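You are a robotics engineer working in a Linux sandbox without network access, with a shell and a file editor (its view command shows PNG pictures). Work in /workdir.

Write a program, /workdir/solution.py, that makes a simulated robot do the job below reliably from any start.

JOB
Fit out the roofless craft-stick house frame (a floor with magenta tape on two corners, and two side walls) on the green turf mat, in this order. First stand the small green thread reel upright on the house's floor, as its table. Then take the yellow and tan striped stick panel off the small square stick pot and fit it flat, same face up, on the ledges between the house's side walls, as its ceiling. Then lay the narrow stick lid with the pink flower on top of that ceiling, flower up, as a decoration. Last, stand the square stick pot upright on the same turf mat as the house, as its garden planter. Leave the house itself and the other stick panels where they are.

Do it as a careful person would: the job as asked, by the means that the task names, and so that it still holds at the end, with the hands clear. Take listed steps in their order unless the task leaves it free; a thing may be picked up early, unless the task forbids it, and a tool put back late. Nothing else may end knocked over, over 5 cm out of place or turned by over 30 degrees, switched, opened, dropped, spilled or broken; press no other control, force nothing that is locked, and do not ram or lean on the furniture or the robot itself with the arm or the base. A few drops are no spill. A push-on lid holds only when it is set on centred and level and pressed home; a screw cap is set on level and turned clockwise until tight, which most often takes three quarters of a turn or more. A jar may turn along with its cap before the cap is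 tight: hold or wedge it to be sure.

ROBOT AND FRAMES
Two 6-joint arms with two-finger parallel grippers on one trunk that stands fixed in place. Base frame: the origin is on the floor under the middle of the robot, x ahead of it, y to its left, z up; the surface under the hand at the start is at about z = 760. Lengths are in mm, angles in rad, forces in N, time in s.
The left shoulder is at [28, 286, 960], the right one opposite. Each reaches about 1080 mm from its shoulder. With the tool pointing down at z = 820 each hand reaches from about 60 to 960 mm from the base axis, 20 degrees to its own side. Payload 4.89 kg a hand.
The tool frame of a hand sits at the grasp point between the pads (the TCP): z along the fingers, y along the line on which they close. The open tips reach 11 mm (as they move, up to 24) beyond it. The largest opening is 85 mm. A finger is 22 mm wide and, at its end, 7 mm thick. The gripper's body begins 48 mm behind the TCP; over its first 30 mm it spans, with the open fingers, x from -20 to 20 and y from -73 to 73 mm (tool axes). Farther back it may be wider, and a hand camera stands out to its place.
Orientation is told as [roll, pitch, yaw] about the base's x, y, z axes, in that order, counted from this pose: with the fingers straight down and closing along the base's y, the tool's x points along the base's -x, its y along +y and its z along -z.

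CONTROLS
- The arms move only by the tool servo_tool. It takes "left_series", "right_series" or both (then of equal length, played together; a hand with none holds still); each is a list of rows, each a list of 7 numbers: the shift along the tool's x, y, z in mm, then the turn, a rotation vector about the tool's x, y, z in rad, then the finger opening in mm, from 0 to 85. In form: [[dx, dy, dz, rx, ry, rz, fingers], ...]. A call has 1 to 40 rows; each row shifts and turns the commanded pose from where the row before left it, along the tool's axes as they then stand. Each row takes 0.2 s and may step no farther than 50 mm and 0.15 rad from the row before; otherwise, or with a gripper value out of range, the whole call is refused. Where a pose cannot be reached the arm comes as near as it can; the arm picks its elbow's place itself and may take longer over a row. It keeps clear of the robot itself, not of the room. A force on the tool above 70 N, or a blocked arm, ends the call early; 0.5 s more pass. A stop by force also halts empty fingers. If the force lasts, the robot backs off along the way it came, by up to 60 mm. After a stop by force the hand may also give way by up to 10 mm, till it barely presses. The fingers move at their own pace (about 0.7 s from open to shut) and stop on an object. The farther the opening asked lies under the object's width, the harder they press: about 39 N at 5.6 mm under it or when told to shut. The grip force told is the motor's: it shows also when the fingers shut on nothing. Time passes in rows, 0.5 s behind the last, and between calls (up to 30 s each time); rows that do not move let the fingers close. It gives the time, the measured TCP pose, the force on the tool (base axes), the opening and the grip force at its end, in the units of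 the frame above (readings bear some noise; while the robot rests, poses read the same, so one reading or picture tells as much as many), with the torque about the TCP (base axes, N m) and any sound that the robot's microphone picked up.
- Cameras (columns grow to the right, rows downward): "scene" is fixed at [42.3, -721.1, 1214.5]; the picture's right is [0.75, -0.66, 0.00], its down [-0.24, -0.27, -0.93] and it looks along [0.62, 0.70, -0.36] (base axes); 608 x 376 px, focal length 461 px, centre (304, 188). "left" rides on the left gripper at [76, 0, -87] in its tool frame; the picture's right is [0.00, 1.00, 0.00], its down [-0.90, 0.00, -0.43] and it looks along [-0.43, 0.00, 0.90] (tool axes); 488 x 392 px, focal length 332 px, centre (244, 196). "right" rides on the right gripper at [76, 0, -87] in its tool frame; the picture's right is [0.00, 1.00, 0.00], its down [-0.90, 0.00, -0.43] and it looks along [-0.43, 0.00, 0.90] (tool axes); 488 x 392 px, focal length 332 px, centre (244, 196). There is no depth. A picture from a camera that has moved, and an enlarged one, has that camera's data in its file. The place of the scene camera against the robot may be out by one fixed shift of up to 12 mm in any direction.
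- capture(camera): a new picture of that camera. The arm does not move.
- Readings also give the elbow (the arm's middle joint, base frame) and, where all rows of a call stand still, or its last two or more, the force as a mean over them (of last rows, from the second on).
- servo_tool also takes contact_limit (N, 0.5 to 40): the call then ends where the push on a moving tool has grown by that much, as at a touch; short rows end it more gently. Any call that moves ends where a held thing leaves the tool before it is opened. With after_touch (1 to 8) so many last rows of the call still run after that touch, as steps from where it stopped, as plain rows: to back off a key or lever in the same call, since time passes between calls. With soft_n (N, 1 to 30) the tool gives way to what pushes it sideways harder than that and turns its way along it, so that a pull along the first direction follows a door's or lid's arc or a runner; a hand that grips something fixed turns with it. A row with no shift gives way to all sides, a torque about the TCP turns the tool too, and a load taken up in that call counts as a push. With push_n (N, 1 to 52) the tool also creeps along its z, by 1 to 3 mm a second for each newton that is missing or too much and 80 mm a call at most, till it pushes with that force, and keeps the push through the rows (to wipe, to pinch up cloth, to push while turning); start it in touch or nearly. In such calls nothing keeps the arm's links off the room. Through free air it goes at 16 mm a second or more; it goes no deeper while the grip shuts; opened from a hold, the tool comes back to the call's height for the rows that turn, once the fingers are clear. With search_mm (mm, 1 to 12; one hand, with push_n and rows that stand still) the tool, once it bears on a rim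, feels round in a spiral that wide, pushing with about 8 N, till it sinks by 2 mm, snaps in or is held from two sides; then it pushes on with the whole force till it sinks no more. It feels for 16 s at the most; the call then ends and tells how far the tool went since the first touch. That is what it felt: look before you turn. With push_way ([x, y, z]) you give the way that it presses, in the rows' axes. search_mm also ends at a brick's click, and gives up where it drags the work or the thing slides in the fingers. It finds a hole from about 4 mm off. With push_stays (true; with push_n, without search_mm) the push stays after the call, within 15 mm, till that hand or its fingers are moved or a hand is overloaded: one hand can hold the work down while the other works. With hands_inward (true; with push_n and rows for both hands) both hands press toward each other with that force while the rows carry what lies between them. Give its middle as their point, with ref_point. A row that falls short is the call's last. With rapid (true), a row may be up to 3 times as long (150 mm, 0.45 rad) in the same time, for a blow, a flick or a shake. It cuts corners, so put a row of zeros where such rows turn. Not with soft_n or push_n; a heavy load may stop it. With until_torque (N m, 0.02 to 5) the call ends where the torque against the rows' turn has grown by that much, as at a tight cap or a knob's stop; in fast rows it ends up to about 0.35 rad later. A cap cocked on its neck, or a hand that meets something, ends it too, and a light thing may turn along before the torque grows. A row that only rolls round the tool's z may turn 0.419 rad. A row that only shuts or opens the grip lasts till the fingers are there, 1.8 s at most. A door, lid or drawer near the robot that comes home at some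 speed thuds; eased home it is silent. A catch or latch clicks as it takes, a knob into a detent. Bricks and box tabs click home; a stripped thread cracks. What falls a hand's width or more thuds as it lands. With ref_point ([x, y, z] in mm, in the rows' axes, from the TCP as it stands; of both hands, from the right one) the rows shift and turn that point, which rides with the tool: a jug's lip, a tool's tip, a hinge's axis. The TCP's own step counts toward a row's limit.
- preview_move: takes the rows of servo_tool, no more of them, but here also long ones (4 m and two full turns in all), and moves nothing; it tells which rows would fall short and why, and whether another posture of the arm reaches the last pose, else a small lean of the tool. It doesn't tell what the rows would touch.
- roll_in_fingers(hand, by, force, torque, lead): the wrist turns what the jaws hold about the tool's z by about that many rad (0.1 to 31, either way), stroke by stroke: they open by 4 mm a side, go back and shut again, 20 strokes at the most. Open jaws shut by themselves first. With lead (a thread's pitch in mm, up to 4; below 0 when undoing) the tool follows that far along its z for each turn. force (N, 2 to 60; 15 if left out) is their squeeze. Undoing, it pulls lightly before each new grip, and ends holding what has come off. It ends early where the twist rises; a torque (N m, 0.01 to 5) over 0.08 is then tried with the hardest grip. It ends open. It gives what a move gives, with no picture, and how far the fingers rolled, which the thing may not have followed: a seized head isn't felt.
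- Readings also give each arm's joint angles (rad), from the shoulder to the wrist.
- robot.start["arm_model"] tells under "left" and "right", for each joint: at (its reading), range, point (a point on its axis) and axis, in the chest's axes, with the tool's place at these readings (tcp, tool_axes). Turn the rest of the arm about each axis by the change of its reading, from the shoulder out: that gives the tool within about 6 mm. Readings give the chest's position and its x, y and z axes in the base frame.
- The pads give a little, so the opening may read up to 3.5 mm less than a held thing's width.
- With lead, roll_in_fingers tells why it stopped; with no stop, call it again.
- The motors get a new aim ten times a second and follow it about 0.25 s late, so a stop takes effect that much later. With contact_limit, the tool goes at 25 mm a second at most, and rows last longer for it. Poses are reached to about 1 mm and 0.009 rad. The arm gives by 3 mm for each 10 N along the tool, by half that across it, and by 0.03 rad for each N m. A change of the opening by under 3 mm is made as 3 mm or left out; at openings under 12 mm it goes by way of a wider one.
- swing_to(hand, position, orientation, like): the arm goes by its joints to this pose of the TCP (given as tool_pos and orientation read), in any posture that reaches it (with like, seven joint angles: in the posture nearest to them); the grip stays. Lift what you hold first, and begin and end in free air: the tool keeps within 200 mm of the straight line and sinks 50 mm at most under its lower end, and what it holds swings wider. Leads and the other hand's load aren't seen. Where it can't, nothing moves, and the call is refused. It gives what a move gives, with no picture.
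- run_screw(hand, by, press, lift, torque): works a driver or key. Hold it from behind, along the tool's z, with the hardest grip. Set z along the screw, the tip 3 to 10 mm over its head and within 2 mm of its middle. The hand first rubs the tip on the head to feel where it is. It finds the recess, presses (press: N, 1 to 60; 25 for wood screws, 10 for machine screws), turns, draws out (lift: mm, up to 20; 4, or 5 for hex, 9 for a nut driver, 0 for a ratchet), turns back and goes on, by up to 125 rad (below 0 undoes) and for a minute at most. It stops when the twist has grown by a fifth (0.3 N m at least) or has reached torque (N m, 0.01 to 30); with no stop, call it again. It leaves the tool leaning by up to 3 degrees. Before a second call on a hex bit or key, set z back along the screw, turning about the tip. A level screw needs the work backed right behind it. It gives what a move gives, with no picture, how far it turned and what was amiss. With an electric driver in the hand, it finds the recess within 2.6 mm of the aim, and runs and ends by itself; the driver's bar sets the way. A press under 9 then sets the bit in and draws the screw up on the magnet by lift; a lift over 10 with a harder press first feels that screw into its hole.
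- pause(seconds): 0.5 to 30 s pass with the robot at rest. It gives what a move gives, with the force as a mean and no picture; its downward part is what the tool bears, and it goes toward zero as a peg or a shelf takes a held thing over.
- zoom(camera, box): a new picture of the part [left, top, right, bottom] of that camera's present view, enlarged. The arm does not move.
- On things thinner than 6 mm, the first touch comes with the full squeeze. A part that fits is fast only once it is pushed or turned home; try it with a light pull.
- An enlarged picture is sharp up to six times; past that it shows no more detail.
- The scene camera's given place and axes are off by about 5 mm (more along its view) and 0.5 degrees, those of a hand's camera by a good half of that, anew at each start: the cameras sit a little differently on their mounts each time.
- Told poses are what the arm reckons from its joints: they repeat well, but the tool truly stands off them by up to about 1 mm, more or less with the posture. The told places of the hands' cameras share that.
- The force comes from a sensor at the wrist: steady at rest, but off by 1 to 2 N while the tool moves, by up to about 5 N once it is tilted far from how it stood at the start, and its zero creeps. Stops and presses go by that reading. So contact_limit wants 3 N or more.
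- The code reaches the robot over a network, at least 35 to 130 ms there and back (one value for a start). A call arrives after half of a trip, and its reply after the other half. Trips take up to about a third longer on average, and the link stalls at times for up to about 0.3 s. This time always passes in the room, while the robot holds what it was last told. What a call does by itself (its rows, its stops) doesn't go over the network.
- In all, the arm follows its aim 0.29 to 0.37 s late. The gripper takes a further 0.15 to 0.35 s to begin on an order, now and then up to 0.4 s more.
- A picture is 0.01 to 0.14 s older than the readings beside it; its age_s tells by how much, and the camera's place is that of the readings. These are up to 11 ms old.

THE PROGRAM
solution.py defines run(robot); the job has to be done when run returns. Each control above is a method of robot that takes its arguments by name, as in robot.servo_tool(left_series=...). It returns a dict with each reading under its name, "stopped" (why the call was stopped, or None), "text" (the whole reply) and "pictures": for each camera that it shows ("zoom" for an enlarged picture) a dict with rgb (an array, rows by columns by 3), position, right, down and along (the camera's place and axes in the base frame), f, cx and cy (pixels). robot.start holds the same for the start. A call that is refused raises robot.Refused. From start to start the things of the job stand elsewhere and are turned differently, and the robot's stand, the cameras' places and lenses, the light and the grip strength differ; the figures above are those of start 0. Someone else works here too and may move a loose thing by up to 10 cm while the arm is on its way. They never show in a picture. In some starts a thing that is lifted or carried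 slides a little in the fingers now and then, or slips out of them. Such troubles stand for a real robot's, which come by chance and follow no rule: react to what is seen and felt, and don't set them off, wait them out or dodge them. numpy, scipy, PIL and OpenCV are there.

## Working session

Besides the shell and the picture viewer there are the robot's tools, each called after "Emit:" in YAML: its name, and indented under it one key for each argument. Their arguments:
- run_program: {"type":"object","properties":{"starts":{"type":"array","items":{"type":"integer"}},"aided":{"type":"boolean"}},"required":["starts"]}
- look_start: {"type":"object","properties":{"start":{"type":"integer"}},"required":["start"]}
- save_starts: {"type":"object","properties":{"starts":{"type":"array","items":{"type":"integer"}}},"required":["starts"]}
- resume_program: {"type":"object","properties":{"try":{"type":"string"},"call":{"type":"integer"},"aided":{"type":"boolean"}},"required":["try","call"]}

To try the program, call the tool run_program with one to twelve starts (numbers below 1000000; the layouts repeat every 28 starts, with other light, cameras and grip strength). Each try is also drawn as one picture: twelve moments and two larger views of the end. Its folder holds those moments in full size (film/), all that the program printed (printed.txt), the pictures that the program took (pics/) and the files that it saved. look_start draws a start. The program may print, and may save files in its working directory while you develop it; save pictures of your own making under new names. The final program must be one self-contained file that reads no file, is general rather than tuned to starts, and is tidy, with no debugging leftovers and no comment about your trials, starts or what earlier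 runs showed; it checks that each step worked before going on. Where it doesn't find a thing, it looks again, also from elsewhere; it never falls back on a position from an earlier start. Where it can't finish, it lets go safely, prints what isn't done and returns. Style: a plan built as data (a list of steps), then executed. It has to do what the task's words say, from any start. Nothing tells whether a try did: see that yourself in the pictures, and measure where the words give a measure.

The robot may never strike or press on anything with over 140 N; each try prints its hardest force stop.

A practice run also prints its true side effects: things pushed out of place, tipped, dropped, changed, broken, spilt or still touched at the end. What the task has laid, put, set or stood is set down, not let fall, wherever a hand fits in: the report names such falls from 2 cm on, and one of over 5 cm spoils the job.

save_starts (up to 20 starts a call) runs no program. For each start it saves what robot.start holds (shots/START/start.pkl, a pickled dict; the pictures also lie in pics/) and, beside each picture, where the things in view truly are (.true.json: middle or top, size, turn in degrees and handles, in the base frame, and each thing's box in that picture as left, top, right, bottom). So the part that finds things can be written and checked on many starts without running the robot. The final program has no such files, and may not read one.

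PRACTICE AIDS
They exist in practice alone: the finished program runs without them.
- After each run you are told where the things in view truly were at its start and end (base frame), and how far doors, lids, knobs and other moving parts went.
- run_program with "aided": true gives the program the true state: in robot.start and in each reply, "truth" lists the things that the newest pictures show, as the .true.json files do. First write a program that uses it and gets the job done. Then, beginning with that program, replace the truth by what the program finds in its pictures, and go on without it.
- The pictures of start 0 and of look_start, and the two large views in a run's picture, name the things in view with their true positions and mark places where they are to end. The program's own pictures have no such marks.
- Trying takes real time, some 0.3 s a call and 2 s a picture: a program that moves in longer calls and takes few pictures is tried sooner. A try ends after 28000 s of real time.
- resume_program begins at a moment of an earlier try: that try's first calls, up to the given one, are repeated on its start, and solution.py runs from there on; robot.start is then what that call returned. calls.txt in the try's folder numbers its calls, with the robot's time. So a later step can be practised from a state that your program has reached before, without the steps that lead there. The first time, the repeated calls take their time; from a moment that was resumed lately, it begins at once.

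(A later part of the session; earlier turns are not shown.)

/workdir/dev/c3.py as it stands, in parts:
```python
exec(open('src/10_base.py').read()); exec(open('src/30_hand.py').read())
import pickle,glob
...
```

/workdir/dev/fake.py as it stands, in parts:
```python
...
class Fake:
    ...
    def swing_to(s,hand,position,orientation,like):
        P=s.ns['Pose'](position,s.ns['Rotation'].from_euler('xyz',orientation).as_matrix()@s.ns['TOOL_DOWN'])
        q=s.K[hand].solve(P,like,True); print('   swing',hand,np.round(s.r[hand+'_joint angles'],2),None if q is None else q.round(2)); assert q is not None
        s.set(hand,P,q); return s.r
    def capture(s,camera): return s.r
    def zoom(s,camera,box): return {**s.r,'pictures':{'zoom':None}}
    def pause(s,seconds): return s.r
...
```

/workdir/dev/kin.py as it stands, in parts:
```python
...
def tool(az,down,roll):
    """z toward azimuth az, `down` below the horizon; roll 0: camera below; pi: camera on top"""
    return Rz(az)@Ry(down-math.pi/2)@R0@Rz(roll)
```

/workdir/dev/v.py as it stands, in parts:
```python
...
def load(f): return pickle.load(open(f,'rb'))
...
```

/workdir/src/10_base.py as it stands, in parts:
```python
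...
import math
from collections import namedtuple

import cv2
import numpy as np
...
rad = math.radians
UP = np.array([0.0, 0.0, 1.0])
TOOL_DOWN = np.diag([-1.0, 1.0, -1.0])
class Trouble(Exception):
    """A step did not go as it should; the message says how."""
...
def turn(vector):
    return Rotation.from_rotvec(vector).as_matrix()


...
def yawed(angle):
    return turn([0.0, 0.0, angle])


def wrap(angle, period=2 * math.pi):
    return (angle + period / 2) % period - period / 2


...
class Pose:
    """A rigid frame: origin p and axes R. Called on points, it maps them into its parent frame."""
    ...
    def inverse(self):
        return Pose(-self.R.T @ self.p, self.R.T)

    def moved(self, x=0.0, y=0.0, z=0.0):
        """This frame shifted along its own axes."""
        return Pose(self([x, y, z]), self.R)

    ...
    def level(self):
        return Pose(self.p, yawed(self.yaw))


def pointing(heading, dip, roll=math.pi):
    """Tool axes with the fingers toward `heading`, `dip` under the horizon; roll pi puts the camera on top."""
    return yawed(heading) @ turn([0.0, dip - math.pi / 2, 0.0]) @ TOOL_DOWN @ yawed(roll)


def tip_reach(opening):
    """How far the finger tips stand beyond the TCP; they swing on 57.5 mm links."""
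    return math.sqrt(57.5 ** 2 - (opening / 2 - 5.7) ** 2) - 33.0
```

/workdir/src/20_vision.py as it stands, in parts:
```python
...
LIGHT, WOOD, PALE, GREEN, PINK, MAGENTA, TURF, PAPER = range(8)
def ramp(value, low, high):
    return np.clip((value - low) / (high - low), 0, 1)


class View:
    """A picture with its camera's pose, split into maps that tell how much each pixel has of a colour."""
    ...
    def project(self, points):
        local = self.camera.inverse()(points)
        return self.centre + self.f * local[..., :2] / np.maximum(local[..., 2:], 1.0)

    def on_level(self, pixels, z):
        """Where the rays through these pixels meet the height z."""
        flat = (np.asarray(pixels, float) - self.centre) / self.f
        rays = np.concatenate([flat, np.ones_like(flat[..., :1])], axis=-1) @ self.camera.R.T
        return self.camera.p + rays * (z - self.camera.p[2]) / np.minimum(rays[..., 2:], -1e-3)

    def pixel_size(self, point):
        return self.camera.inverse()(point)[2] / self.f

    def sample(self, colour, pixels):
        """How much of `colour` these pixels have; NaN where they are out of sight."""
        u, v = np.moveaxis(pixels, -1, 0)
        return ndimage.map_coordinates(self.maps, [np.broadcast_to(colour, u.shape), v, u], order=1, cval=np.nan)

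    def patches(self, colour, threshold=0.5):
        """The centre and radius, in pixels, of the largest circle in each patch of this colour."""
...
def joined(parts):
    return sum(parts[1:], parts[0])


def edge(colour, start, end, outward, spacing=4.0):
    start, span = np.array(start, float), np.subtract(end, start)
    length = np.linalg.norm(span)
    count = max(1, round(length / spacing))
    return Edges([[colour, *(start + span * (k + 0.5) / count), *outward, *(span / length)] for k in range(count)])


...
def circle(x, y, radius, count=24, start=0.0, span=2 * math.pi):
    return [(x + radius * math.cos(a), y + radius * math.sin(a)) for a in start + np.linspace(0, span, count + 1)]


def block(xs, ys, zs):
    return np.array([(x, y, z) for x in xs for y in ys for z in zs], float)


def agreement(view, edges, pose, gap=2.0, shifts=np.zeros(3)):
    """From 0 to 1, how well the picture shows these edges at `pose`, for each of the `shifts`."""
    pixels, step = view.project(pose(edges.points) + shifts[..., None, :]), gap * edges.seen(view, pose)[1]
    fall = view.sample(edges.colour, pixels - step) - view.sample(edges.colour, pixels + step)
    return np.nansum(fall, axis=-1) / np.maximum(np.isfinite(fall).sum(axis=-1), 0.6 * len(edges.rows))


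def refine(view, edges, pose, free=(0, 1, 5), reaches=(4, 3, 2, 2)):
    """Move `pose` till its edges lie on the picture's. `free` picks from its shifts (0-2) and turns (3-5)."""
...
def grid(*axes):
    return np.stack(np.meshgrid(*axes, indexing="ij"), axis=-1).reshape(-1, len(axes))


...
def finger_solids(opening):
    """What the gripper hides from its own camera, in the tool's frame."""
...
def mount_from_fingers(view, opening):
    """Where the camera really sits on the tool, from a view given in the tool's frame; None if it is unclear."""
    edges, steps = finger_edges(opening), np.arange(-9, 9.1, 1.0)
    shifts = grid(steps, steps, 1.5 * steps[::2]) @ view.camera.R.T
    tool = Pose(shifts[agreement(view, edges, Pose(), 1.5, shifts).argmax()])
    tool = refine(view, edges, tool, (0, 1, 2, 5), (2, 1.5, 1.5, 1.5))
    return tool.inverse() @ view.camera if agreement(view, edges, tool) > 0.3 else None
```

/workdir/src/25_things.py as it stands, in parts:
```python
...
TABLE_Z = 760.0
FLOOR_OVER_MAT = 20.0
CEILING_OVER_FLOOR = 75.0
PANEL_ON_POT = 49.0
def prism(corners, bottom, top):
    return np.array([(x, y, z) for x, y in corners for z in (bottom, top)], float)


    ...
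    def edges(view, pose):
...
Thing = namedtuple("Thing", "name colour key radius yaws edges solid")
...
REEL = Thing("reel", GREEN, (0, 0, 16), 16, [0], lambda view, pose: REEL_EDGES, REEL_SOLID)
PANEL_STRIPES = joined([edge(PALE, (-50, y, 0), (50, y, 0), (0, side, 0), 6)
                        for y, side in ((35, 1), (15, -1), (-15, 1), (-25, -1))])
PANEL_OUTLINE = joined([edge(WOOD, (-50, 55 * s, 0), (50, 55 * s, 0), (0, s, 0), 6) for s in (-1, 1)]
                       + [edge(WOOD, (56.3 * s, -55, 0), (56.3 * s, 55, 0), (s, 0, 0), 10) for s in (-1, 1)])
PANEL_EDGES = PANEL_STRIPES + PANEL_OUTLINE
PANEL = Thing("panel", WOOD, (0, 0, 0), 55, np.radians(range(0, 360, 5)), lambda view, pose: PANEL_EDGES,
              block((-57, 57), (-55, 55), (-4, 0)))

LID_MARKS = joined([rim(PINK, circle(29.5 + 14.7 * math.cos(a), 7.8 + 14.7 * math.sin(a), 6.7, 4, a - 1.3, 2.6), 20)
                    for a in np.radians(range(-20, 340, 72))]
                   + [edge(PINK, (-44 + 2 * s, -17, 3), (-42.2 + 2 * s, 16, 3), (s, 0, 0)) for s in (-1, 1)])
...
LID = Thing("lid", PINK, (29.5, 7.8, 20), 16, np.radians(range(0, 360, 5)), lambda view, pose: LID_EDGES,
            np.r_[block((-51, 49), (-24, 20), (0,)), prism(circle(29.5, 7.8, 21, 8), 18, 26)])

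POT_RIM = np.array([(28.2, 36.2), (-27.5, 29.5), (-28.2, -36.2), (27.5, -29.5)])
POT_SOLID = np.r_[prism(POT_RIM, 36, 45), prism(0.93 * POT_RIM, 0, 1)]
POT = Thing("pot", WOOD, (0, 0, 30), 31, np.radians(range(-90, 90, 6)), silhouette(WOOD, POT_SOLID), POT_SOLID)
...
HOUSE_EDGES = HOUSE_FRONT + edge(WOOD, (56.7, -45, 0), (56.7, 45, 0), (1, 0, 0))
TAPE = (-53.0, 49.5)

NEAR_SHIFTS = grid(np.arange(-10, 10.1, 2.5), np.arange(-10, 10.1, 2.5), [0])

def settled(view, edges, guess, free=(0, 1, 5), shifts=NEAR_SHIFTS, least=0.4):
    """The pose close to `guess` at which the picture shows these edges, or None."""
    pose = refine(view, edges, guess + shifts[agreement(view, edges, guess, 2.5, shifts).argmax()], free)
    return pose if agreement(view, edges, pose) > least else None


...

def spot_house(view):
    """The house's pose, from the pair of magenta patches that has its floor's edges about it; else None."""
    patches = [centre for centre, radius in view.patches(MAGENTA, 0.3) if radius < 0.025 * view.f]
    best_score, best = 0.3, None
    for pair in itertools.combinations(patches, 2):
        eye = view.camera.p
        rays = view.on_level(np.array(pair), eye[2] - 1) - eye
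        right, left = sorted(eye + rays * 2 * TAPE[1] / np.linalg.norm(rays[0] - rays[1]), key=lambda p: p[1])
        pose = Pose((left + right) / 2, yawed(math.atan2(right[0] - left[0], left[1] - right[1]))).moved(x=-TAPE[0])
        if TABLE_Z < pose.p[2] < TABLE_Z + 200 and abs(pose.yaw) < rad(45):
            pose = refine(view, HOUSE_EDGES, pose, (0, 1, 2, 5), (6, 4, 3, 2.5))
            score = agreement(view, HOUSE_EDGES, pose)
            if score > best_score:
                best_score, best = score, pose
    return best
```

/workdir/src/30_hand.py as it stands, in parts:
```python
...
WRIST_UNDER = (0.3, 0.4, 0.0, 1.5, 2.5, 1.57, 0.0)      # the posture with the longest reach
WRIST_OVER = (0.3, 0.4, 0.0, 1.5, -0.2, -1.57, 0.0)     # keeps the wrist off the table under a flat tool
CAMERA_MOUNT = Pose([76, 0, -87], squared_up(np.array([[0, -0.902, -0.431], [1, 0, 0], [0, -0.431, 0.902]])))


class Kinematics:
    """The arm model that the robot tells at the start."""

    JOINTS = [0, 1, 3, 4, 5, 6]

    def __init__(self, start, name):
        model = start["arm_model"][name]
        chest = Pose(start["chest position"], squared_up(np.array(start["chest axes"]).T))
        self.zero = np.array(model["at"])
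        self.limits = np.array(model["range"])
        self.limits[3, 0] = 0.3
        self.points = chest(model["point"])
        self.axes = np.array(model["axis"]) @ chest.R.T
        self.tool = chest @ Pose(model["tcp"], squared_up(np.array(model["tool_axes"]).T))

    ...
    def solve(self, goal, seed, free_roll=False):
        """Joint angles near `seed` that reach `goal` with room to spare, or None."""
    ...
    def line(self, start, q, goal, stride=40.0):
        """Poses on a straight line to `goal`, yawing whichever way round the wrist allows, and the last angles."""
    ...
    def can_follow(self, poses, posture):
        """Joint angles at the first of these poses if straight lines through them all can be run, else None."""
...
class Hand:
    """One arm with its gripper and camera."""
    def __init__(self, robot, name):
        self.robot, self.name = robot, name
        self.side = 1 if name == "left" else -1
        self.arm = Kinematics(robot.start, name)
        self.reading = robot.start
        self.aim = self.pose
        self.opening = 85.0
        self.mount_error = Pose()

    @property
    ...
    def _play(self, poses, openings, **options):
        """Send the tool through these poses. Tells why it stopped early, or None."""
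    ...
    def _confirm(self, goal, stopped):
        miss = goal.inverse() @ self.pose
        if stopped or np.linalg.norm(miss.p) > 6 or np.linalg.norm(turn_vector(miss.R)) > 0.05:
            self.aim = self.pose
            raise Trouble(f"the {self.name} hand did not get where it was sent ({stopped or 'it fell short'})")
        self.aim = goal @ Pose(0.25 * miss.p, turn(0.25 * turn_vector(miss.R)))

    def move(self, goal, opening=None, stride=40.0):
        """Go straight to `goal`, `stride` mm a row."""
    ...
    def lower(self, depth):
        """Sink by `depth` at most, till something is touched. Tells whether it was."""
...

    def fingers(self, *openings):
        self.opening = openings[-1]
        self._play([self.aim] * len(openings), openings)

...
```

View /workdir/view/a.png

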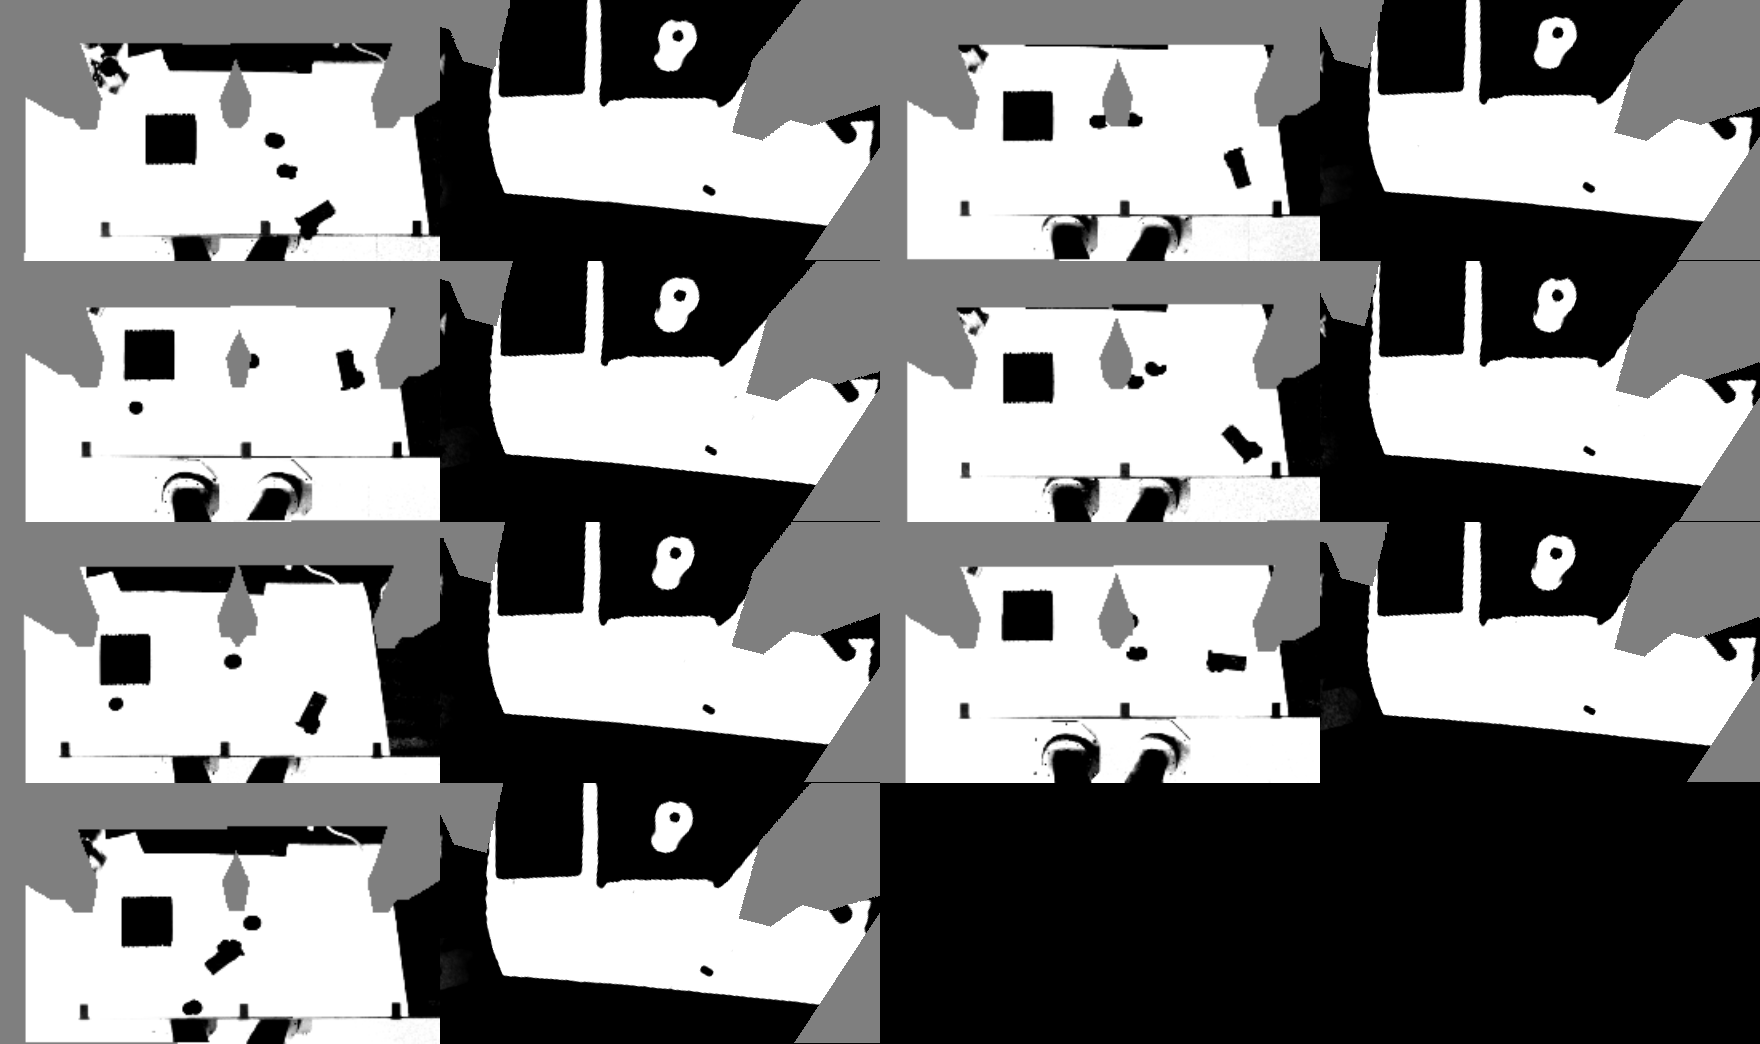

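```bash
cd /workdir && cp -r src src_v1 && python - <<'E'
import re
def sub(f,a,b):
    s=open(f).read(); assert s.count(a)==1,(f,a,s.count(a)); open(f,'w').write(s.replace(a,b))
sub('src/10_base.py',"from collections import namedtuple\n","from collections import namedtuple\nfrom contextlib import suppress\n")
s=open('src/10_base.py').read().rstrip('\n')+'\n'; open('src/10_base.py','w').write(s)
sub('src/20_vision.py','''    """Where the camera really sits on the tool, from a view given in the tool's frame; None if it is unclear."""''',
'''    """How clearly the fingers show in a view given in the tool's frame, and where the camera then really sits."""''')
sub('src/20_vision.py',"    return tool.inverse() @ view.camera if agreement(view, edges, tool) > 0.3 else None","    return agreement(view, edges, tool), tool.inverse() @ view.camera")
f='src/25_things.py'
sub(f,'''PANEL_OUTLINE = joined([edge(WOOD, (-50, 55 * s, 0), (50, 55 * s, 0), (0, s, 0), 6) for s in (-1, 1)]
                       + [edge(WOOD, (56.3 * s, -55, 0), (56.3 * s, 55, 0), (s, 0, 0), 10) for s in (-1, 1)])
PANEL_EDGES = PANEL_STRIPES + PANEL_OUTLINE
PANEL = Thing("panel", WOOD, (0, 0, 0), 55, np.radians(range(0, 360, 5)), lambda view, pose: PANEL_EDGES,
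              block((-57, 57), (-55, 55), (-4, 0)))
''','''PANEL_MARKS = joined([PANEL_STRIPES] + [edge(WOOD, (56.3 * s, -55, 0), (56.3 * s, 55, 0), (s, 0, 0), 10) for s in (-1, 1)])
PANEL_EDGES = joined([PANEL_MARKS] + [edge(WOOD, (-50, 55 * s, 0), (50, 55 * s, 0), (0, s, 0), 6) for s in (-1, 1)])
PANEL = Thing("panel", WOOD, (0, 0, 0), 55, np.radians(range(0, 360, 5)), lambda view, pose: PANEL_EDGES,
              block((-57, 57), (-55, 55), (-4, 0)))
PANEL_IN_HOUSE = PANEL._replace(edges=lambda view, pose: PANEL_MARKS)
''')
sub(f,'''prism(circle(29.5, 7.8, 21, 8), 18, 26)])
''','''prism(circle(29.5, 7.8, 21, 8), 18, 26)])
LID_ON_WOOD = LID._replace(edges=lambda view, pose: LID_MARKS)
''')
sub(f,"TAPE = (-53.0, 49.5)\n","HOUSE_SOLID = block((-60, 65), (-64, 64), (-FLOOR_OVER_MAT, 136))\nTAPE = (-53.0, 49.5)\n")
s=open(f).read(); a=s.index('def settled'); b=s.index('def spot_house')
s=s[:a]+'''def likeness(view, thing, pose):
    return agreement(view, thing.edges(view, pose), pose)


def clearest(view, thing, poses, least=0.5):
    """The one of these poses at which the picture shows the thing best, or None if it shows at none."""
    best = max(filter(None, poses), key=lambda pose: likeness(view, thing, pose), default=None)
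    return best if best and likeness(view, thing, best) > least else None


def settled(view, thing, guesses):
    """The thing's pose fitted to the picture, starting close to the best of these guesses."""
    scores = np.array([agreement(view, thing.edges(view, pose), pose, 2.5, NEAR_SHIFTS) for pose in guesses])
    guess, shift = np.unravel_index(scores.argmax(), scores.shape)
    pose = guesses[guess] + NEAR_SHIFTS[shift]
    return refine(view, thing.edges(view, pose), pose, (0, 1, 5) if len(thing.yaws) > 1 else (0, 1))


def spot(view, thing, level, near=(0, 0, 0), within=math.inf):
    """The pose of the thing if the picture shows it resting at this level, else None."""
    poses = []
    for centre, radius in view.patches(thing.colour):
        key = view.on_level(centre, level + thing.key[2])
        if 0.6 < radius * view.pixel_size(key) / thing.radius < 1.6 and np.linalg.norm((key - near)[:2]) < within:
            poses.append(settled(view, thing, [Pose(key, yawed(a)).moved(*-np.array(thing.key)) for a in thing.yaws]))
    return clearest(view, thing, poses)


def sight(view, thing, expected, within=160):
    """The pose of a thing that ought to be at `expected`, or None if the picture doesn't show it thereabouts."""
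    return clearest(view, thing, [settled(view, thing, [expected]), spot(view, thing, expected.p[2], expected.p, within)])


'''+s[b:]
open(f,'w').write(s)

f='src/30_hand.py'
sub(f,"        self.mount_error = Pose()\n","        self.white = None\n        self.mount, self.mount_clarity = CAMERA_MOUNT, 0.3\n")
s=open(f).read(); a=s.index('    def fingers(')
s=s[:a]+'''    def fingers(self, *openings, press=0):
        """Step the fingers through these openings, bearing down with `press` N meanwhile."""
        options = {"push_n": press, "push_way": (self.aim.R.T @ -UP).tolist()} if press else {}
        self.opening = openings[-1]
        self._play([self.aim] * len(openings), openings, **options)
        if press:
            self.aim = Pose(self.pose.p, self.aim.R)

    def wait(self, seconds):
        self.reading = self.robot.pause(seconds=seconds)

    def swing(self, goal, joints):
        angles = Rotation.from_matrix(goal.R @ TOOL_DOWN).as_euler("xyz")
        self.reading = self.robot.swing_to(hand=self.name, position=goal.p.tolist(), orientation=angles.tolist(),
                                           like=[float(v) for v in joints])
        self._confirm(goal, self.reading["stopped"])

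    def travel(self, goal, joints, safe_z=SAFE_Z):
        """Go up, across and down to `goal` in the posture of `joints`. The posture is changed out at the side."""
        if self.joints[5] * joints[5] < 0:
            self.park()
            self.swing(*self.parking(joints))
        height = max(safe_z, goal.p[2])
        if self.aim.p[2] < height - 5:
            self.move(self.aim + UP * (height - self.aim.p[2]))
        above = goal + UP * (height - goal.p[2])
        if self.arm.line(self.aim, self.joints, above)[0] is None:
            self.swing(above, joints)
        self.move(above)
        if height > goal.p[2]:
            self.move(goal)

    def parking(self, joints):
        """A pose out of the way in the posture of `joints`, and its joint angles."""
        posture, axes = (WRIST_UNDER, pointing(0, rad(80), 0)) if joints[5] > 0 else (WRIST_OVER, pointing(0, rad(35)))
        pose = Pose([480, self.side * 480, 1050], axes)
        return pose, self.arm.solve(pose, posture, free_roll=True)

    def park(self):
        pose, joints = self.parking(self.joints)
        if np.linalg.norm(pose.p - self.aim.p) > 5:
            self.travel(pose, joints)

    def face(self, target, distance, heading, dip, roll=math.pi, postures=(WRIST_UNDER, WRIST_OVER), safe_z=SAFE_Z):
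        """Bring the camera to look at `target`, in the present posture if that will do. Tells whether it can."""
        goal = camera_pose(target, distance, heading, dip, roll)
        for posture in sorted(postures, key=lambda q: -q[5] * self.joints[5]):
            joints = self.arm.solve(goal, posture, free_roll=True)
            if joints is not None:
                self.travel(goal, joints, safe_z)
                return True
        return False

    def _view(self, picture):
        return View(picture, self.pose @ self.mount, self.white, map(self.pose, finger_solids(self.width)))

    def view(self):
        return self._view(self.robot.capture(camera=self.name)["pictures"][self.name])

    def close_up(self, target, half):
        """An enlarged view of what lies within `half` mm of `target`."""
        lens = self.robot.start["pictures"][self.name]
        size = np.array(lens["rgb"].shape[1::-1])
        local = (self.pose @ self.mount).inverse()(target)
        reach = size * min(half * lens["f"] / local[2] / size[1], 0.5)
        centre = np.clip([lens["cx"], lens["cy"]] + lens["f"] * local[:2] / local[2], reach, size - reach)
        box = [int(v) for v in (*(centre - reach), *(centre + reach))]
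        return self._view(self.robot.zoom(camera=self.name, box=box)["pictures"]["zoom"])

    def overview(self, y):
        """A view straight down on the table. The white paper gives the colour balance, the fingers the mount."""
        if not self.face([520, y, TABLE_Z], 460, 0, math.pi / 2, 0, (WRIST_UNDER,)):
            raise Trouble(f"the {self.name} hand cannot get over the table")
        picture = self.robot.capture(camera=self.name)["pictures"][self.name]
        if self.white is None:
            pixels = picture["rgb"].reshape(-1, 3).astype(float)
            self.white = np.median(pixels[pixels.sum(axis=1) > np.median(pixels.sum(axis=1))], axis=0)
        clarity, mount = mount_from_fingers(View(picture, CAMERA_MOUNT, self.white), self.width)
        if clarity > self.mount_clarity:
            self.mount, self.mount_clarity = mount, clarity
        return self._view(picture)
'''
s=s.replace('''[0, -0.431, 0.902]])))

''','''[0, -0.431, 0.902]])))
SAFE_Z = 960.0

# Points on the open gripper, its camera and the wrist, in the tool's frame.
HAND_HULL = np.r_[block((-11, 11), (-38, -30, 30, 38), (21, 10, 0, -10)),
                  block((-14, 14), (-60, -45, -30, 30, 45, 60), (-20, -35)),
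                  block((-20, 20), range(-72, 73, 18), (-48, -63, -78)),
                  block((-40, 40), range(-40, 41, 20), (-100, -130, -160, -200)),
                  block((60, 95), (-25, 0, 25), (-75, -105))]


def camera_pose(target, distance, heading, dip, roll):
    """The tool pose from which the hand's camera looks at `target` along that heading and dip."""
    camera = pointing(heading, dip, roll) @ yawed(math.pi / 2)
    return Pose(np.asarray(target) - distance * camera[:, 2], camera) @ CAMERA_MOUNT.inverse()

''')
open(f,'w').write('\n'+s)
E
cat > src/40_steps.py <<'E'


# ---------------------------------------------------------------- the work

OVERVIEWS = {"right": (-150, -300), "left": (210, 60)}      # where across the table each hand looks down
HOUSE_LOOKOUTS = ((30, 50), (130, 45), (-70, 45))           # y and dip for a first look beyond the table
INSPECTIONS = ((260, 0, 65), (260, -20, 50), (300, 0, 80), (280, 15, 58))   # distance, heading and dip
TABLE_CELLS = grid(np.arange(100, 900, 4.0), np.arange(-600, 600, 4.0), [TABLE_Z]).reshape(200, 300, 3)

# One way to do an errand: `turn` is the thing's symmetry that the grip is taken with.
Way = namedtuple("Way", "hand turn grip joints")
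Load = namedtuple("Load", "hand errand trail")


def apart(thing, pose, other):
    """How far the thing's corners lie from each other in these two poses."""
    return np.linalg.norm(pose(thing.solid) - other(thing.solid), axis=1).max()


def touches(points, pose, solid, margin=6.0):
    """Whether a point lies in or under the box about this solid."""
    local = pose.inverse()(points)
    return ((local < solid.max(axis=0) + margin).all(axis=1)
            & (local[:, :2] > solid.min(axis=0)[:2] - margin).all(axis=1)).any()


class Job:
    """What has been seen so far, and the actions that the plan is made of."""

    def __init__(self, robot):
        self.hands = {name: Hand(robot, name) for name in OVERVIEWS}
        self.left, self.right = self.hands["left"], self.hands["right"]
        self.house = None
        self.clutter = None
        self.places = {}        # by name: things that wait on the table, with their poses
        self.goals = {}         # by name: where things that have been brought to the house ought to be
        self.load = None

    def make_room(self, hand):
        (self.right if hand is self.left else self.left).park()

    # ---- looking

    def survey(self, errands):
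        """Note where the things lie and which parts of the table are bare."""
        views = [hand.overview(y) for hand in self.hands.values() for y in OVERVIEWS[hand.name]]
        paper = np.array([view.sample(PAPER, view.project(TABLE_CELLS)) for view in views])
        bare = (np.nansum(paper, axis=0) + 0.05) / (np.isfinite(paper).sum(axis=0) + 0.1)
        self.clutter = ndimage.gaussian_filter(1 - bare, 2)
        for errand in errands:
            pose = next(filter(None, (spot(view, errand.thing, errand.level) for view in views)), None)
            if pose:
                self.places[errand.thing.name] = errand.thing, pose

    def find_house(self):
        """Find the house from afar, then measure it from in front."""
        self.make_room(self.left)
        for y, dip in HOUSE_LOOKOUTS:
            if not self.left.face([880, y, TABLE_Z + 100], 420, rad(-10), rad(dip), 0):
                continue
            rough = spot_house(self.left.view())
            if rough and self.left.face(rough([-20, 0, 30]), 280, rough.yaw, rad(50), postures=(WRIST_OVER,)):
                self.house = spot_house(self.left.close_up(rough([-20, 0, 30]), 95))
                if self.house:
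                    return
        raise Trouble("the house is not to be seen")

    def mat_view(self, hand, y):
        self.make_room(hand)
        if not hand.face(self.house([-110, y, -FLOOR_OVER_MAT]), 330, -hand.side * rad(10), rad(62), 0):
            raise Trouble("the mat is out of reach")
        return hand.view()

    def search(self, errand):
        """Look for the thing all over the table, then on the mat."""
        for name in sorted(self.hands, key=lambda name: name != errand.hands[0]):
            self.make_room(self.hands[name])
            for y in OVERVIEWS[name]:
                pose = spot(self.hands[name].overview(y), errand.thing, errand.level)
                if pose:
                    return pose
        front = self.house([-110, 0, -FLOOR_OVER_MAT])
        pose = spot(self.mat_view(self.hands[errand.hands[0]], 0), errand.thing, front[2], front, 170)
        if not pose:
            raise Trouble(f"the {errand.thing.name} is not to be seen the right way up")
        return pose

    def in_place(self, errand, eye):
        """Whether the thing is seen where it ought to be, from any of a few sides."""
        self.make_room(eye)
        goal = self.goals[errand.thing.name]
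        for distance, heading, dip in INSPECTIONS:
            if eye.face(goal.p, distance, self.house.yaw + eye.side * rad(heading), rad(dip)):
                pose = sight(eye.close_up(goal.p, 90), errand.placed, goal, 80)
                if pose and (abs(self.house.R.T @ (pose.p - goal.p))[:2] < errand.tolerance).all():
                    return True
        return False

    # ---- goals, in the house's frame

    def floor_spot(self):
        """A little toward the front, so that the gripper's body stays outside the walls."""
        return Pose([-21, 0, 0])

    def ledges(self):
        """Post the right hand above the house to watch the panel go in, and measure the house from there."""
        self.make_room(self.right)
        if not any(self.right.face(self.house([-55, 0, 60]), 290, self.house.yaw, rad(dip), -math.pi / 2, (WRIST_UNDER,))
                   for dip in (75, 70, 65, 60, 55)):
            raise Trouble("the right hand cannot get above the house")
        view = self.right.close_up(self.house.p, 75)
        house = refine(view, HOUSE_EDGES, self.house, reaches=(6, 4, 3, 2.5))
        if agreement(view, HOUSE_EDGES, house) < 0.3:
            self.find_house()
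            raise Trouble("the house was not where it had been")
        self.house = house
        return self.ceiling_spot()

    def ceiling_spot(self):
        return Pose([0, 0, CEILING_OVER_FLOOR])

    def turf_spot(self):
        """The place with the most free turf about it, in front of the house and rather off its doorway."""
        view = self.mat_view(self.left, 60)
        cells = grid(np.arange(-200, 0, 2.0), np.arange(-200, 200, 2.0), [-FLOOR_OVER_MAT])
        turf = view.sample(TURF, view.project(self.house(cells))) > 0.5
        room = 2 * ndimage.distance_transform_edt(np.pad(turf.reshape(100, 200), 1))[1:-1, 1:-1].ravel()
        best = (room - 0.05 * abs(cells[:, 1] - 100)).argmax()
        if room[best] < 40:
            raise Trouble("no free turf is to be seen in front of the house")
        return Pose(cells[best], yawed(math.pi / 2))

    # ---- carrying

    def crowding(self, tool):
        """How much the hand in this pose would be among other things."""
        points = tool(HAND_HULL)
        cells = (points[:, :2] - TABLE_CELLS[0, 0, :2]) / 4
        clutter = ndimage.map_coordinates(self.clutter, cells.T, order=1, mode="nearest")
        solids = [(pose, thing.solid) for thing, pose in self.places.values()] + [(self.house, HOUSE_SOLID)]
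        return clutter @ ramp(points[:, 2] - TABLE_Z, 90, 10) + 100 * any(touches(points, *solid) for solid in solids)

    def choose(self, errand, pose, goal):
        """The least crowded and least twisted way to take the thing with which the arm also gets to the goal."""
        ways = []
        for (i, name), (k, grip), angle in itertools.product(enumerate(errand.hands), enumerate(errand.grips), errand.turns):
            hand, frame = self.hands[name], pose @ Pose(R=yawed(angle))
            take = frame @ grip.take
            twist = abs(wrap(math.atan2(take.R[1, 2], take.R[0, 2]) + 0.3 * hand.side))
            ways.append((self.crowding(take) + 2 * twist + 3 * i + 0.3 * k, hand, angle, grip, frame))
        for _, hand, angle, grip, frame in sorted(ways, key=lambda way: way[0]):
            take, put = frame @ grip.take, goal @ grip.hold
            before = take + frame.R @ errand.standoff
            front = put + self.house.R @ errand.entry
            route = [before + UP * (SAFE_Z - before.p[2]), before, take, take + UP * (front.p[2] - take.p[2]), front, put]
            joints = hand.arm.can_follow(route, errand.posture)
            if joints is not None:
                return Way(hand, Pose(R=yawed(angle)), grip, joints)
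        raise Trouble(f"no arm can take the {errand.thing.name} where it lies and bring it to its place")

    def approach(self, errand, pose, goal):
        """Bring the open fingers about the thing, looking on the way and following it if it is moved."""
        for _ in range(5):
            way = self.choose(errand, pose, goal)
            if not errand.watched:
                self.make_room(way.hand)
            for standoff, slack in ((errand.standoff + 90 * UP, 15), (errand.standoff, 6), (0 * UP, 5)):
                frame = pose @ way.turn
                station = frame @ way.grip.take + frame.R @ standoff
                if slack > 10:
                    way.hand.travel(station, way.joints)
                else:
                    way.hand.move(station, errand.opening, stride=20 if standoff.any() else 12)
                expected, pose = pose, sight(way.hand.view(), errand.thing, pose)
                if not pose:
                    raise Trouble(f"the {errand.thing.name} is no longer where it was seen")
                if apart(errand.thing, pose, expected) > slack:
                    break
            else:
                return way, frame
            if not standoff.any():
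                way.hand.move(station + frame.R @ errand.standoff, stride=12)
        raise Trouble(f"the {errand.thing.name} does not stay in one place")

    def grasp(self, errand, hand):
        if errand.press:
            hand.lower(12)
        hand.fingers(*errand.closing, press=errand.press)
        if not errand.width[0] < hand.width < errand.width[1]:
            hand.fingers(errand.opening, errand.opening)
            raise Trouble(f"the fingers did not close on the {errand.thing.name} as they should")
        self.load = Load(hand, errand, [])

    def holding(self):
        return self.load is not None and self.load.hand.width > self.load.errand.closing[-1] + 1

    def carry(self, goal, stride=40.0):
        hand, errand, trail = self.load
        trail.append(hand.aim)
        hand.move(goal, stride=stride)
        if not self.holding():
            raise Trouble(f"the {errand.thing.name} has slipped out of the fingers")

    def watch(self, errand, way, hold):
        """The tool's pose in the frame of the held thing, as the right hand's camera sees it."""
        expected = way.hand.pose @ hold.inverse() @ way.turn.inverse()
        pose = sight(self.right.close_up(expected.p, 75), errand.placed, expected.level(), 40)
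        if not pose or apart(errand.thing, pose, expected) > 30:
            raise Trouble(f"the {errand.thing.name} is not seen where the hand should hold it")
        return (pose @ way.turn).inverse() @ way.hand.pose

    def set_down(self, errand, way, goal):
        """Bring the held thing in over its goal and lower it till it rests; a watched one till it rests true."""
        hand, hold = way.hand, way.grip.hold
        self.carry(goal @ hold + self.house.R @ errand.entry)
        self.goals[errand.thing.name] = goal @ way.turn.inverse()
        if errand.watched:
            hold = self.watch(errand, way, hold)
            self.carry(goal @ hold + self.house.R @ errand.entry, 15)
        self.carry(goal @ hold + UP * errand.hover, 15)
        for _ in range(3):
            if errand.watched:
                hold = self.watch(errand, way, hold)
                self.carry(goal @ hold + UP * 7, 5)
            if not hand.lower(hand.aim.p[2] - (goal @ hold).p[2] + 10):
                raise Trouble(f"the {errand.thing.name} came down on nothing")
            if not errand.watched or abs((goal.inverse() @ hand.pose @ self.watch(errand, way, hold).inverse()).p[1]) < 1.2:
                break
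            self.carry(hand.aim + UP * 7, 5)
        else:
            raise Trouble(f"the {errand.thing.name} does not settle between the walls")
        self.release(errand.release)
        hand.move(hand.aim + self.house.R @ [-50, 0, 50], 85)

    def release(self, opening):
        hand, self.load = self.load.hand, None
        hand.fingers(opening, opening)
        hand.move(hand.aim.moved(z=-60), stride=12)

    def deliver(self, errand):
        """Take a thing to its place, and see that it is there."""
        thing, eye = errand.thing, self.right if errand.watched else self.hands[errand.hands[0]]
        if thing.name in self.goals and self.in_place(errand, eye):
            return
        pose = self.places.pop(thing.name)[1] if thing.name in self.places else self.search(errand)
        goal = errand.goal(self)
        goal = self.house @ goal
        way, frame = self.approach(errand, pose, goal)
        self.grasp(errand, way.hand)
        self.carry(way.hand.aim + frame.R @ errand.lift, 12)
        self.carry(way.hand.aim + UP * ((goal @ way.grip.hold).p[2] + errand.entry[2] - way.hand.aim.p[2]))
        self.set_down(errand, way, goal)
        if not self.in_place(errand, eye if errand.watched else way.hand):
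            raise Trouble(f"the {thing.name} is not seen in its place")

    def stand_down(self):
        """Put back what is held, by the way it came, and get both hands clear."""
        if self.load:
            hand, errand, trail = self.load
            hand.wait(1)
            if self.holding():
                with suppress(Trouble):
                    for pose in trail[:0:-1]:
                        hand.move(pose, stride=20)
                hand.lower(min(hand.aim.p[2] - (trail[0].p[2] if trail else TABLE_Z) + 3, 250))
                self.release(errand.opening)
            self.load = None
        for hand in sorted(self.hands.values(), key=lambda hand: hand.aim.p[2]):
            with suppress(Trouble):
                if hand.aim.p[2] < SAFE_Z:
                    hand.move(hand.aim.moved(z=-60), stride=12)
            hand.opening = 85.0
            hand.park()


# ---------------------------------------------------------------- the plan

# The tool's pose in the thing's frame as the fingers close, and once they hold it.
Grip = namedtuple("Grip", "take hold")

Errand = namedtuple("Errand", [
    "thing", "placed",      # how it looks on the table, and at its goal
    "level",                # the height of its frame where it waits
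    "hands", "posture",     # who may take it, best first, and with which wrist
    "grips", "turns",       # how it may be taken, best first, and its symmetries
    "standoff", "lift",     # in its frame: where the fingers come from, and where they go first with it
    "opening", "closing",   # the fingers' opening on the way in, and the openings they shut by
    "press",                # N with which the tips bear on the table while they shut
    "width",                # the openings that mean a good hold
    "goal",                 # gives its place in the house's frame
    "entry", "hover",       # in the house's frame: where it waits in front of its place, and how high it comes in
    "watched",              # whether the other hand's camera guides it in
    "release", "tolerance"  # the opening that lets it go, and how far along and across the house it may end
])


def tips_at(point, axes, opening, beyond):
    """The tool pose whose finger tips, at this opening, reach `beyond` past the point."""
    return Pose(point, axes).moved(z=beyond - tip_reach(opening))


def reel_grip():
    """From the side with a flat tool, which fits in at the house's front."""
    pose = tips_at([0, 0, 15.5], pointing(0, rad(27)), 32, 8)
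    return Grip(pose, pose)


def panel_grip():
    """By its faces at the overhanging edge; the lower finger tips it up till it lies along the tool."""
    return Grip(tips_at([-39, 0, 14.8], pointing(0, rad(12), -math.pi / 2), 2, 0),
                Pose([-66, 0, -1], pointing(0, 0, -math.pi / 2)))


def lid_grip(dip):
    """By its long edges at the end away from the flower, with the tips' lower corners on the table."""
    pose = tips_at([-36, 0, 0], pointing(0, rad(dip)), 52, 0).moved(x=11)
    return Grip(pose + 5 * UP, pose)


def pot_grip():
    """From above across its narrower side, with the camera on the side away from the house."""
    pose = tips_at([0, 0, 26], pointing(-math.pi / 2, rad(70), 0), 58, 5)
    return Grip(pose, pose)


STAND_REEL = Errand(
    REEL, REEL, TABLE_Z, ("left", "right"), WRIST_OVER, [reel_grip()], np.radians(range(-120, 121, 10)),
    standoff=np.array([-40, 0, 40]), lift=(-18, 0, 19), opening=60, closing=(44, 36, 0, 0), press=0, width=(28, 35),
    goal=Job.floor_spot, entry=(-110, 0, 30), hover=12, watched=False, release=39, tolerance=(20, 30))
FIT_PANEL = Errand(
    PANEL, PANEL_IN_HOUSE, TABLE_Z + PANEL_ON_POT, ("left",), WRIST_OVER, [panel_grip()], (0, math.pi),
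    standoff=np.array([-35, 0, 0]), lift=(0, 0, 30), opening=54, closing=(46, 38, 30, 22, 14, 0), press=0, width=(1, 6),
    goal=Job.ledges, entry=(-135, 0, 15), hover=15, watched=True, release=14, tolerance=(12, 4))
LAY_LID = Errand(
    LID, LID_ON_WOOD, TABLE_Z, ("right", "left"), WRIST_UNDER, [lid_grip(dip) for dip in (75, 70, 65, 60, 55)], (0,),
    standoff=np.array([0, 0, 22]), lift=(0, 0, 25), opening=52, closing=(49, 46, 43, 40, 37, 35, 35, 35), press=4,
    width=(38, 44), goal=Job.ceiling_spot, entry=(-130, 0, 32), hover=22, watched=False, release=48, tolerance=(25, 25))
STAND_POT = Errand(
    POT, POT, TABLE_Z, ("left", "right"), WRIST_UNDER, [pot_grip()], (0, math.pi),
    standoff=np.array([0, 0, 55]), lift=(0, 0, 25), opening=85, closing=(70, 62, 0, 0), press=0, width=(51, 61),
    goal=Job.turf_spot, entry=(-20, 0, 30), hover=20, watched=False, release=70, tolerance=(16, 25))

PLAN = [
    ("look over the table", Job.survey, [STAND_REEL, FIT_PANEL, LAY_LID]),
    ("find the house", Job.find_house),
    ("stand the reel on the house's floor", Job.deliver, STAND_REEL),
    ("fit the panel on the ledges", Job.deliver, FIT_PANEL),
    ("lay the lid on the ceiling", Job.deliver, LAY_LID),
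    ("stand the pot on the turf mat", Job.deliver, STAND_POT),
]
ATTEMPTS = 5


def run(robot):
    job = Job(robot)
    for index, (says, action, *details) in enumerate(PLAN):
        for _ in range(ATTEMPTS):
            try:
                action(job, *details)
                break
            except (Trouble, robot.Refused) as trouble:
                print(f"Could not {says}: {trouble}")
                with suppress(Trouble, robot.Refused):
                    job.stand_down()
        else:
            print("Not done: " + "; ".join(step[0] for step in PLAN[index:]))
            return
    with suppress(Trouble, robot.Refused):
        job.stand_down()
    print("All four things are in their places.")
E
cat > dev/spy.py <<'E'


# ======== dev logging
import pickle,sys,traceback
np.set_printoptions(precision=1,suppress=True,linewidth=200)
_T={}; _S={'n':0,'t':0,'k':0}
_NAMES={'reel':'green thread reel','lid':'flower lid','panel':'striped stick panel','pot':'square stick pot'}
def _true(name):
    o=_T.get(_NAMES.get(name,name))
    if o is None: return None
    P=Pose(o.get('centre',o.get('top')),yawed(rad(o['yaw'])))
    if name=='reel': return Pose(P.p-[0,0,10])
    if name=='lid': return P@Pose([0,3.1,-13],yawed(rad(-6.3)))
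    if name=='panel': return P@Pose([0,0,2],yawed(rad(90)))
    if name=='pot': return P@Pose(R=yawed(rad(90)))@Pose([-1.1,3.1,-23])
    return Pose(P.p,yawed(rad(4.5)))
def _err(name,pose):
    t=_true(name)
    if t is None: return ''
    return f"err {pose.p-t.p} {math.degrees(wrap(pose.yaw-t.yaw,math.pi)):.1f} tilt {_T[_NAMES.get(name,name)].get('tilt')}"
def _log(*a): print(f"[{_S['n']:3d} {_S['t']:5.1f}]",*a,flush=True)
class _Spy:
    def __init__(s,r):
        s.r=r; s.start=r.start; s.Refused=r.Refused
        for o in r.start.get('truth',[]): _T[o['name']]=o
    def __getattr__(s,k):
        def f(**a):
            _S['n']+=1; o=getattr(s.r,k)(**a); _S['t']=o.get('time_s',_S['t'])
            for t in o.get('truth',[]): _T[t['name']]=t
            snd=[l for l in o.get('text','').split('\n') if 'sound' in l.lower() or 'heard' in l.lower()]
            if (o.get('stopped') and 'as much as was asked' not in o['stopped']) or snd:
                h='left' if 'left_series' in a else 'right'
                _log('STOP',k,(o.get('stopped') or '')[:130],o.get(h+'_tool_pos'),o.get(h+'_force'),o.get(h+'_width'),snd)
            if k=='swing_to': _log('swing',a['hand'],np.array(a['position']))
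            return o
        return f
def _patch():
    g=globals(); v0=Hand._view
    def _view(s,pic):
        v=v0(s,pic); _S['k']+=1; v.k=_S['k']
        pickle.dump(dict(pic=pic,tool=(s.pose.p,s.pose.R),mount=(s.mount.p,s.mount.R),white=s.white,width=s.width,hand=s.name,truth=dict(_T)),open(f"v{v.k:02d}.pkl",'wb')); return v
    Hand._view=_view
    c0=clearest
    def cl(view,thing,poses,*a):
        poses=list(poses); r=c0(view,thing,poses,*a)
        if sys._getframe(1).f_code.co_name=='sight' or (r and sys._getframe(2).f_code.co_name!='sight'):
            _log(f'v{view.k:02d}',thing.name,[round(float(likeness(view,thing,p)),2) if p else None for p in poses],*((r.p,round(math.degrees(r.yaw)),_err(thing.name,r)) if r else ('NONE',)))
        return r
    g['clearest']=cl
    h0=spot_house
    def sh(view):
        r=h0(view); _log(f'v{view.k:02d} house',*((round(float(agreement(view,HOUSE_EDGES,r)),2),r.p,_err('house frame floor',r)) if r else ('NONE',))); return r
    g['spot_house']=sh
    def after(cls,name,say):
        f0=getattr(cls,name)
        def f(s,*a,**k):
            r=f0(s,*a,**k); _log(name,*say(s,r,*a)); return r
        setattr(cls,name,f)
    after(Job,'choose',lambda s,r,e,p,goal:(r.hand.name,round(math.degrees((p@r.turn).yaw)),[i for i,x in enumerate(e.grips) if x is r.grip],'crowd',round(float(s.crowding(p@r.turn@r.grip.take)),1),'goal',goal.p,'house',_err('house frame floor',s.house)))
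    after(Job,'grasp',lambda s,r,e,h:(h.width,h.pose.p))
    after(Job,'in_place',lambda s,r,*a:(r,))
    after(Job,'watch',lambda s,r,e,w,h:('hold',r.p,round(math.degrees(math.atan2(r.R[1,2],r.R[0,2])),1),'in house',(s.house.inverse()@w.hand.pose@r.inverse()).p))
    after(Hand,'lower',lambda s,r,d:(r,s.pose.p,s.reading.get(s.name+'_force')))
    after(Hand,'overview',lambda s,r,y:(s.name,round(float(s.mount_clarity),2),s.mount.p))
_run0=run
def run(robot):
    old=sys.stdout; sys.stdout=open('log.txt','w'); _patch()
    try: _run0(_Spy(robot))
    except Exception as e:
        traceback.print_exc(file=sys.stdout); print('EXC',repr(e)[:150],file=old)
    finally: sys.stdout.close(); sys.stdout=old
    print(*[l[:150] for l in open('log.txt').read().split('\n') if l.startswith(('Could','Not done','All four'))],sep='\n')
E
cat > mk.sh <<'E'
#!/bin/bash
cd /workdir; if [ "$1" = final ]; then cat src/*.py > solution.py; else cat src/*.py dev/spy.py > solution.py; fi; python -m py_compile solution.py
E
chmod +x mk.sh; ./mk.sh; cat > dev/k1.py <<'E'
import glob,pickle
for f in sorted(glob.glob('/workdir/src/*.py')): exec(open(f).read())
np.set_printoptions(precision=2,suppress=True,linewidth=200)
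class R: start=pickle.load(open('/workdir/shots/0/start.pkl','rb'))
J=Job(R); print(J.left.arm.limits)
for h in J.hands.values():
    for p in(WRIST_UNDER,WRIST_OVER): print(h.name,h.parking(p)[1])
    for y in OVERVIEWS[h.name]: print(h.arm.solve(camera_pose([520,y,760],460,0,math.pi/2,0),WRIST_UNDER,True))
for x in(845,895,945):
  for y in(-12,38,88):
    H=Pose([x,y,857],yawed(rad(4.5)))
    ok=lambda h,P,ps=(WRIST_UNDER,WRIST_OVER):''.join('UO'[p[5]<0] for p in ps if h.arm.solve(P,p,True) is not None) or '-'
    print(x,y,'watch',[[ok(J.right,camera_pose(H([-55,0,60]),290,H.yaw,rad(d),r)) for d in(75,70,65,60,55)] for r in(-math.pi/2,math.pi/2)],
      'front',ok(J.left,camera_pose(H([-20,0,30]),280,H.yaw,rad(50),math.pi)),'mat',[ok(h,camera_pose(H([-110,yy,-20]),330,-h.side*rad(10),rad(62),0)) for h,yy in((J.left,60),(J.left,0),(J.right,0))])
    print('     insp',[[ok(h,camera_pose(H(g),d,H.yaw+h.side*rad(a),rad(dp),math.pi)) for d,a,dp in INSPECTIONS] for h,g in((J.left,[-21,0,0]),(J.right,[-21,0,0]),(J.right,[0,0,75]),(J.left,[-100,100,-20]))])
print([J.left.arm.solve(camera_pose([880,y,860],420,rad(-10),rad(d),0),WRIST_UNDER,True) is not None for y,d in HOUSE_LOOKOUTS])
for r in(-1,1): P=camera_pose([790,0,917],290,0,rad(70),r*math.pi/2); print(r,P.p,P.R[:,2],(P@CAMERA_MOUNT).p)
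g=panel_grip(); print(g.take.p,g.take.R[:,0],g.hold.R[:,0])
E
python dev/k1.py
```

```text
[[-2.97  2.97]
 [-1.66  1.95]
 [ 0.    0.  ]
 [ 0.3   2.86]
 [-1.15  4.76]
 [-2.97  2.97]
 [-3.05  3.05]]
right [-0.51 -0.29  0.    2.1   1.97  1.49 -0.51]
right [-0.89 -0.27  0.    2.14 -0.54 -0.88 -0.61]
[0.22 0.38 0.   1.15 1.1  1.48 0.2 ]
[-0.02  0.26  0.    1.31  1.13  1.58 -0.02]
left [-0.52 -0.29  0.    2.1   1.97  1.49 -0.51]
left [-0.89 -0.27  0.    2.14 -0.54 -0.88 -0.61]
[0.12 0.32 0.   1.23 1.11 1.52 0.11]
[0.35 0.49 0.   0.99 1.06 1.42 0.32]
845 -12 watch [['U', 'U', 'U', 'U', 'U'], ['U', 'U', 'U', 'UO', 'UO']] front UO mat ['U', 'U', 'U']
     insp [['UO', 'O', 'U', 'UO'], ['UO', 'O', 'U', 'UO'], ['UO', 'O', 'U', 'UO'], ['UO', 'O', 'UO', 'UO']]
845 38 watch [['-', 'U', 'U', 'U', 'U'], ['U', 'U', 'U', 'U', 'UO']] front UO mat ['U', 'U', 'U']
     insp [['UO', 'O', 'U', 'UO'], ['UO', 'O', 'U', 'UO'], ['UO', 'O', 'U', 'U'], ['UO', 'O', 'UO', 'UO']]
845 88 watch [['-', '-', 'U', 'U', 'U'], ['U', 'U', 'U', 'U', 'UO']] front UO mat ['U', 'U', 'U']
     insp [['UO', 'O', 'U', 'UO'], ['UO', 'O', 'U', 'U'], ['U', 'O', 'U', 'U'], ['UO', 'O', 'UO', 'UO']]
895 -12 watch [['-', 'U', 'U', 'U', 'U'], ['U', 'U', 'U', 'U', 'UO']] front UO mat ['U', 'U', 'U']
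     insp [['UO', 'O', 'U', 'U'], ['UO', 'O', 'U', 'UO'], ['UO', 'O', 'U', 'U'], ['UO', 'O', 'UO', 'UO']]
895 38 watch [['-', '-', 'U', 'U', 'U'], ['U', 'U', 'U', 'U', 'UO']] front UO mat ['U', 'U', 'U']
     insp [['UO', 'O', 'U', 'UO'], ['UO', 'O', 'U', 'UO'], ['U', 'O', 'U', 'U'], ['UO', 'O', 'UO', 'UO']]
895 88 watch [['-', '-', '-', 'U', 'U'], ['U', 'U', 'U', 'U', 'U']] front UO mat ['U', 'U', 'U']
     insp [['UO', 'O', 'U', 'UO'], ['U', 'O', 'U', 'U'], ['U', 'O', 'U', 'U'], ['UO', 'O', 'UO', 'UO']]
945 -12 watch [['-', '-', 'U', 'U', 'U'], ['U', 'U', 'U', 'U', 'U']] front UO mat ['U', 'U', 'U']
     insp [['U', 'O', 'U', 'U'], ['UO', 'O', 'U', 'UO'], ['U', 'O', 'U', 'U'], ['UO', 'O', 'U', 'UO']]
945 38 watch [['-', '-', '-', 'U', 'U'], ['U', 'U', 'U', 'U', 'U']] front UO mat ['U', 'U', 'U']
     insp [['U', 'O', 'U', 'U'], ['U', 'O', 'U', 'U'], ['U', 'O', 'U', 'U'], ['UO', 'O', 'UO', 'UO']]
945 88 watch [['-', '-', '-', '-', 'U'], ['U', 'U', 'U', 'U', 'U']] front UO mat ['U', 'U', 'U']
     insp [['UO', 'O', 'U', 'UO'], ['U', 'O', 'U', 'U'], ['U', 'O', 'U', 'U'], ['UO', 'O', 'UO', 'UO']]
[True, True, True]
-1 [ 728.87   31.06 1084.96] [ 0.31 -0.43 -0.85] [ 690.81   -0.   1189.51]
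1 [ 728.87  -31.06 1084.96] [ 0.31  0.43 -0.85] [ 690.81    0.   1189.51]
[-62.78   0.    19.85] [-0. -1. -0.] [-0. -1. -0.]
```

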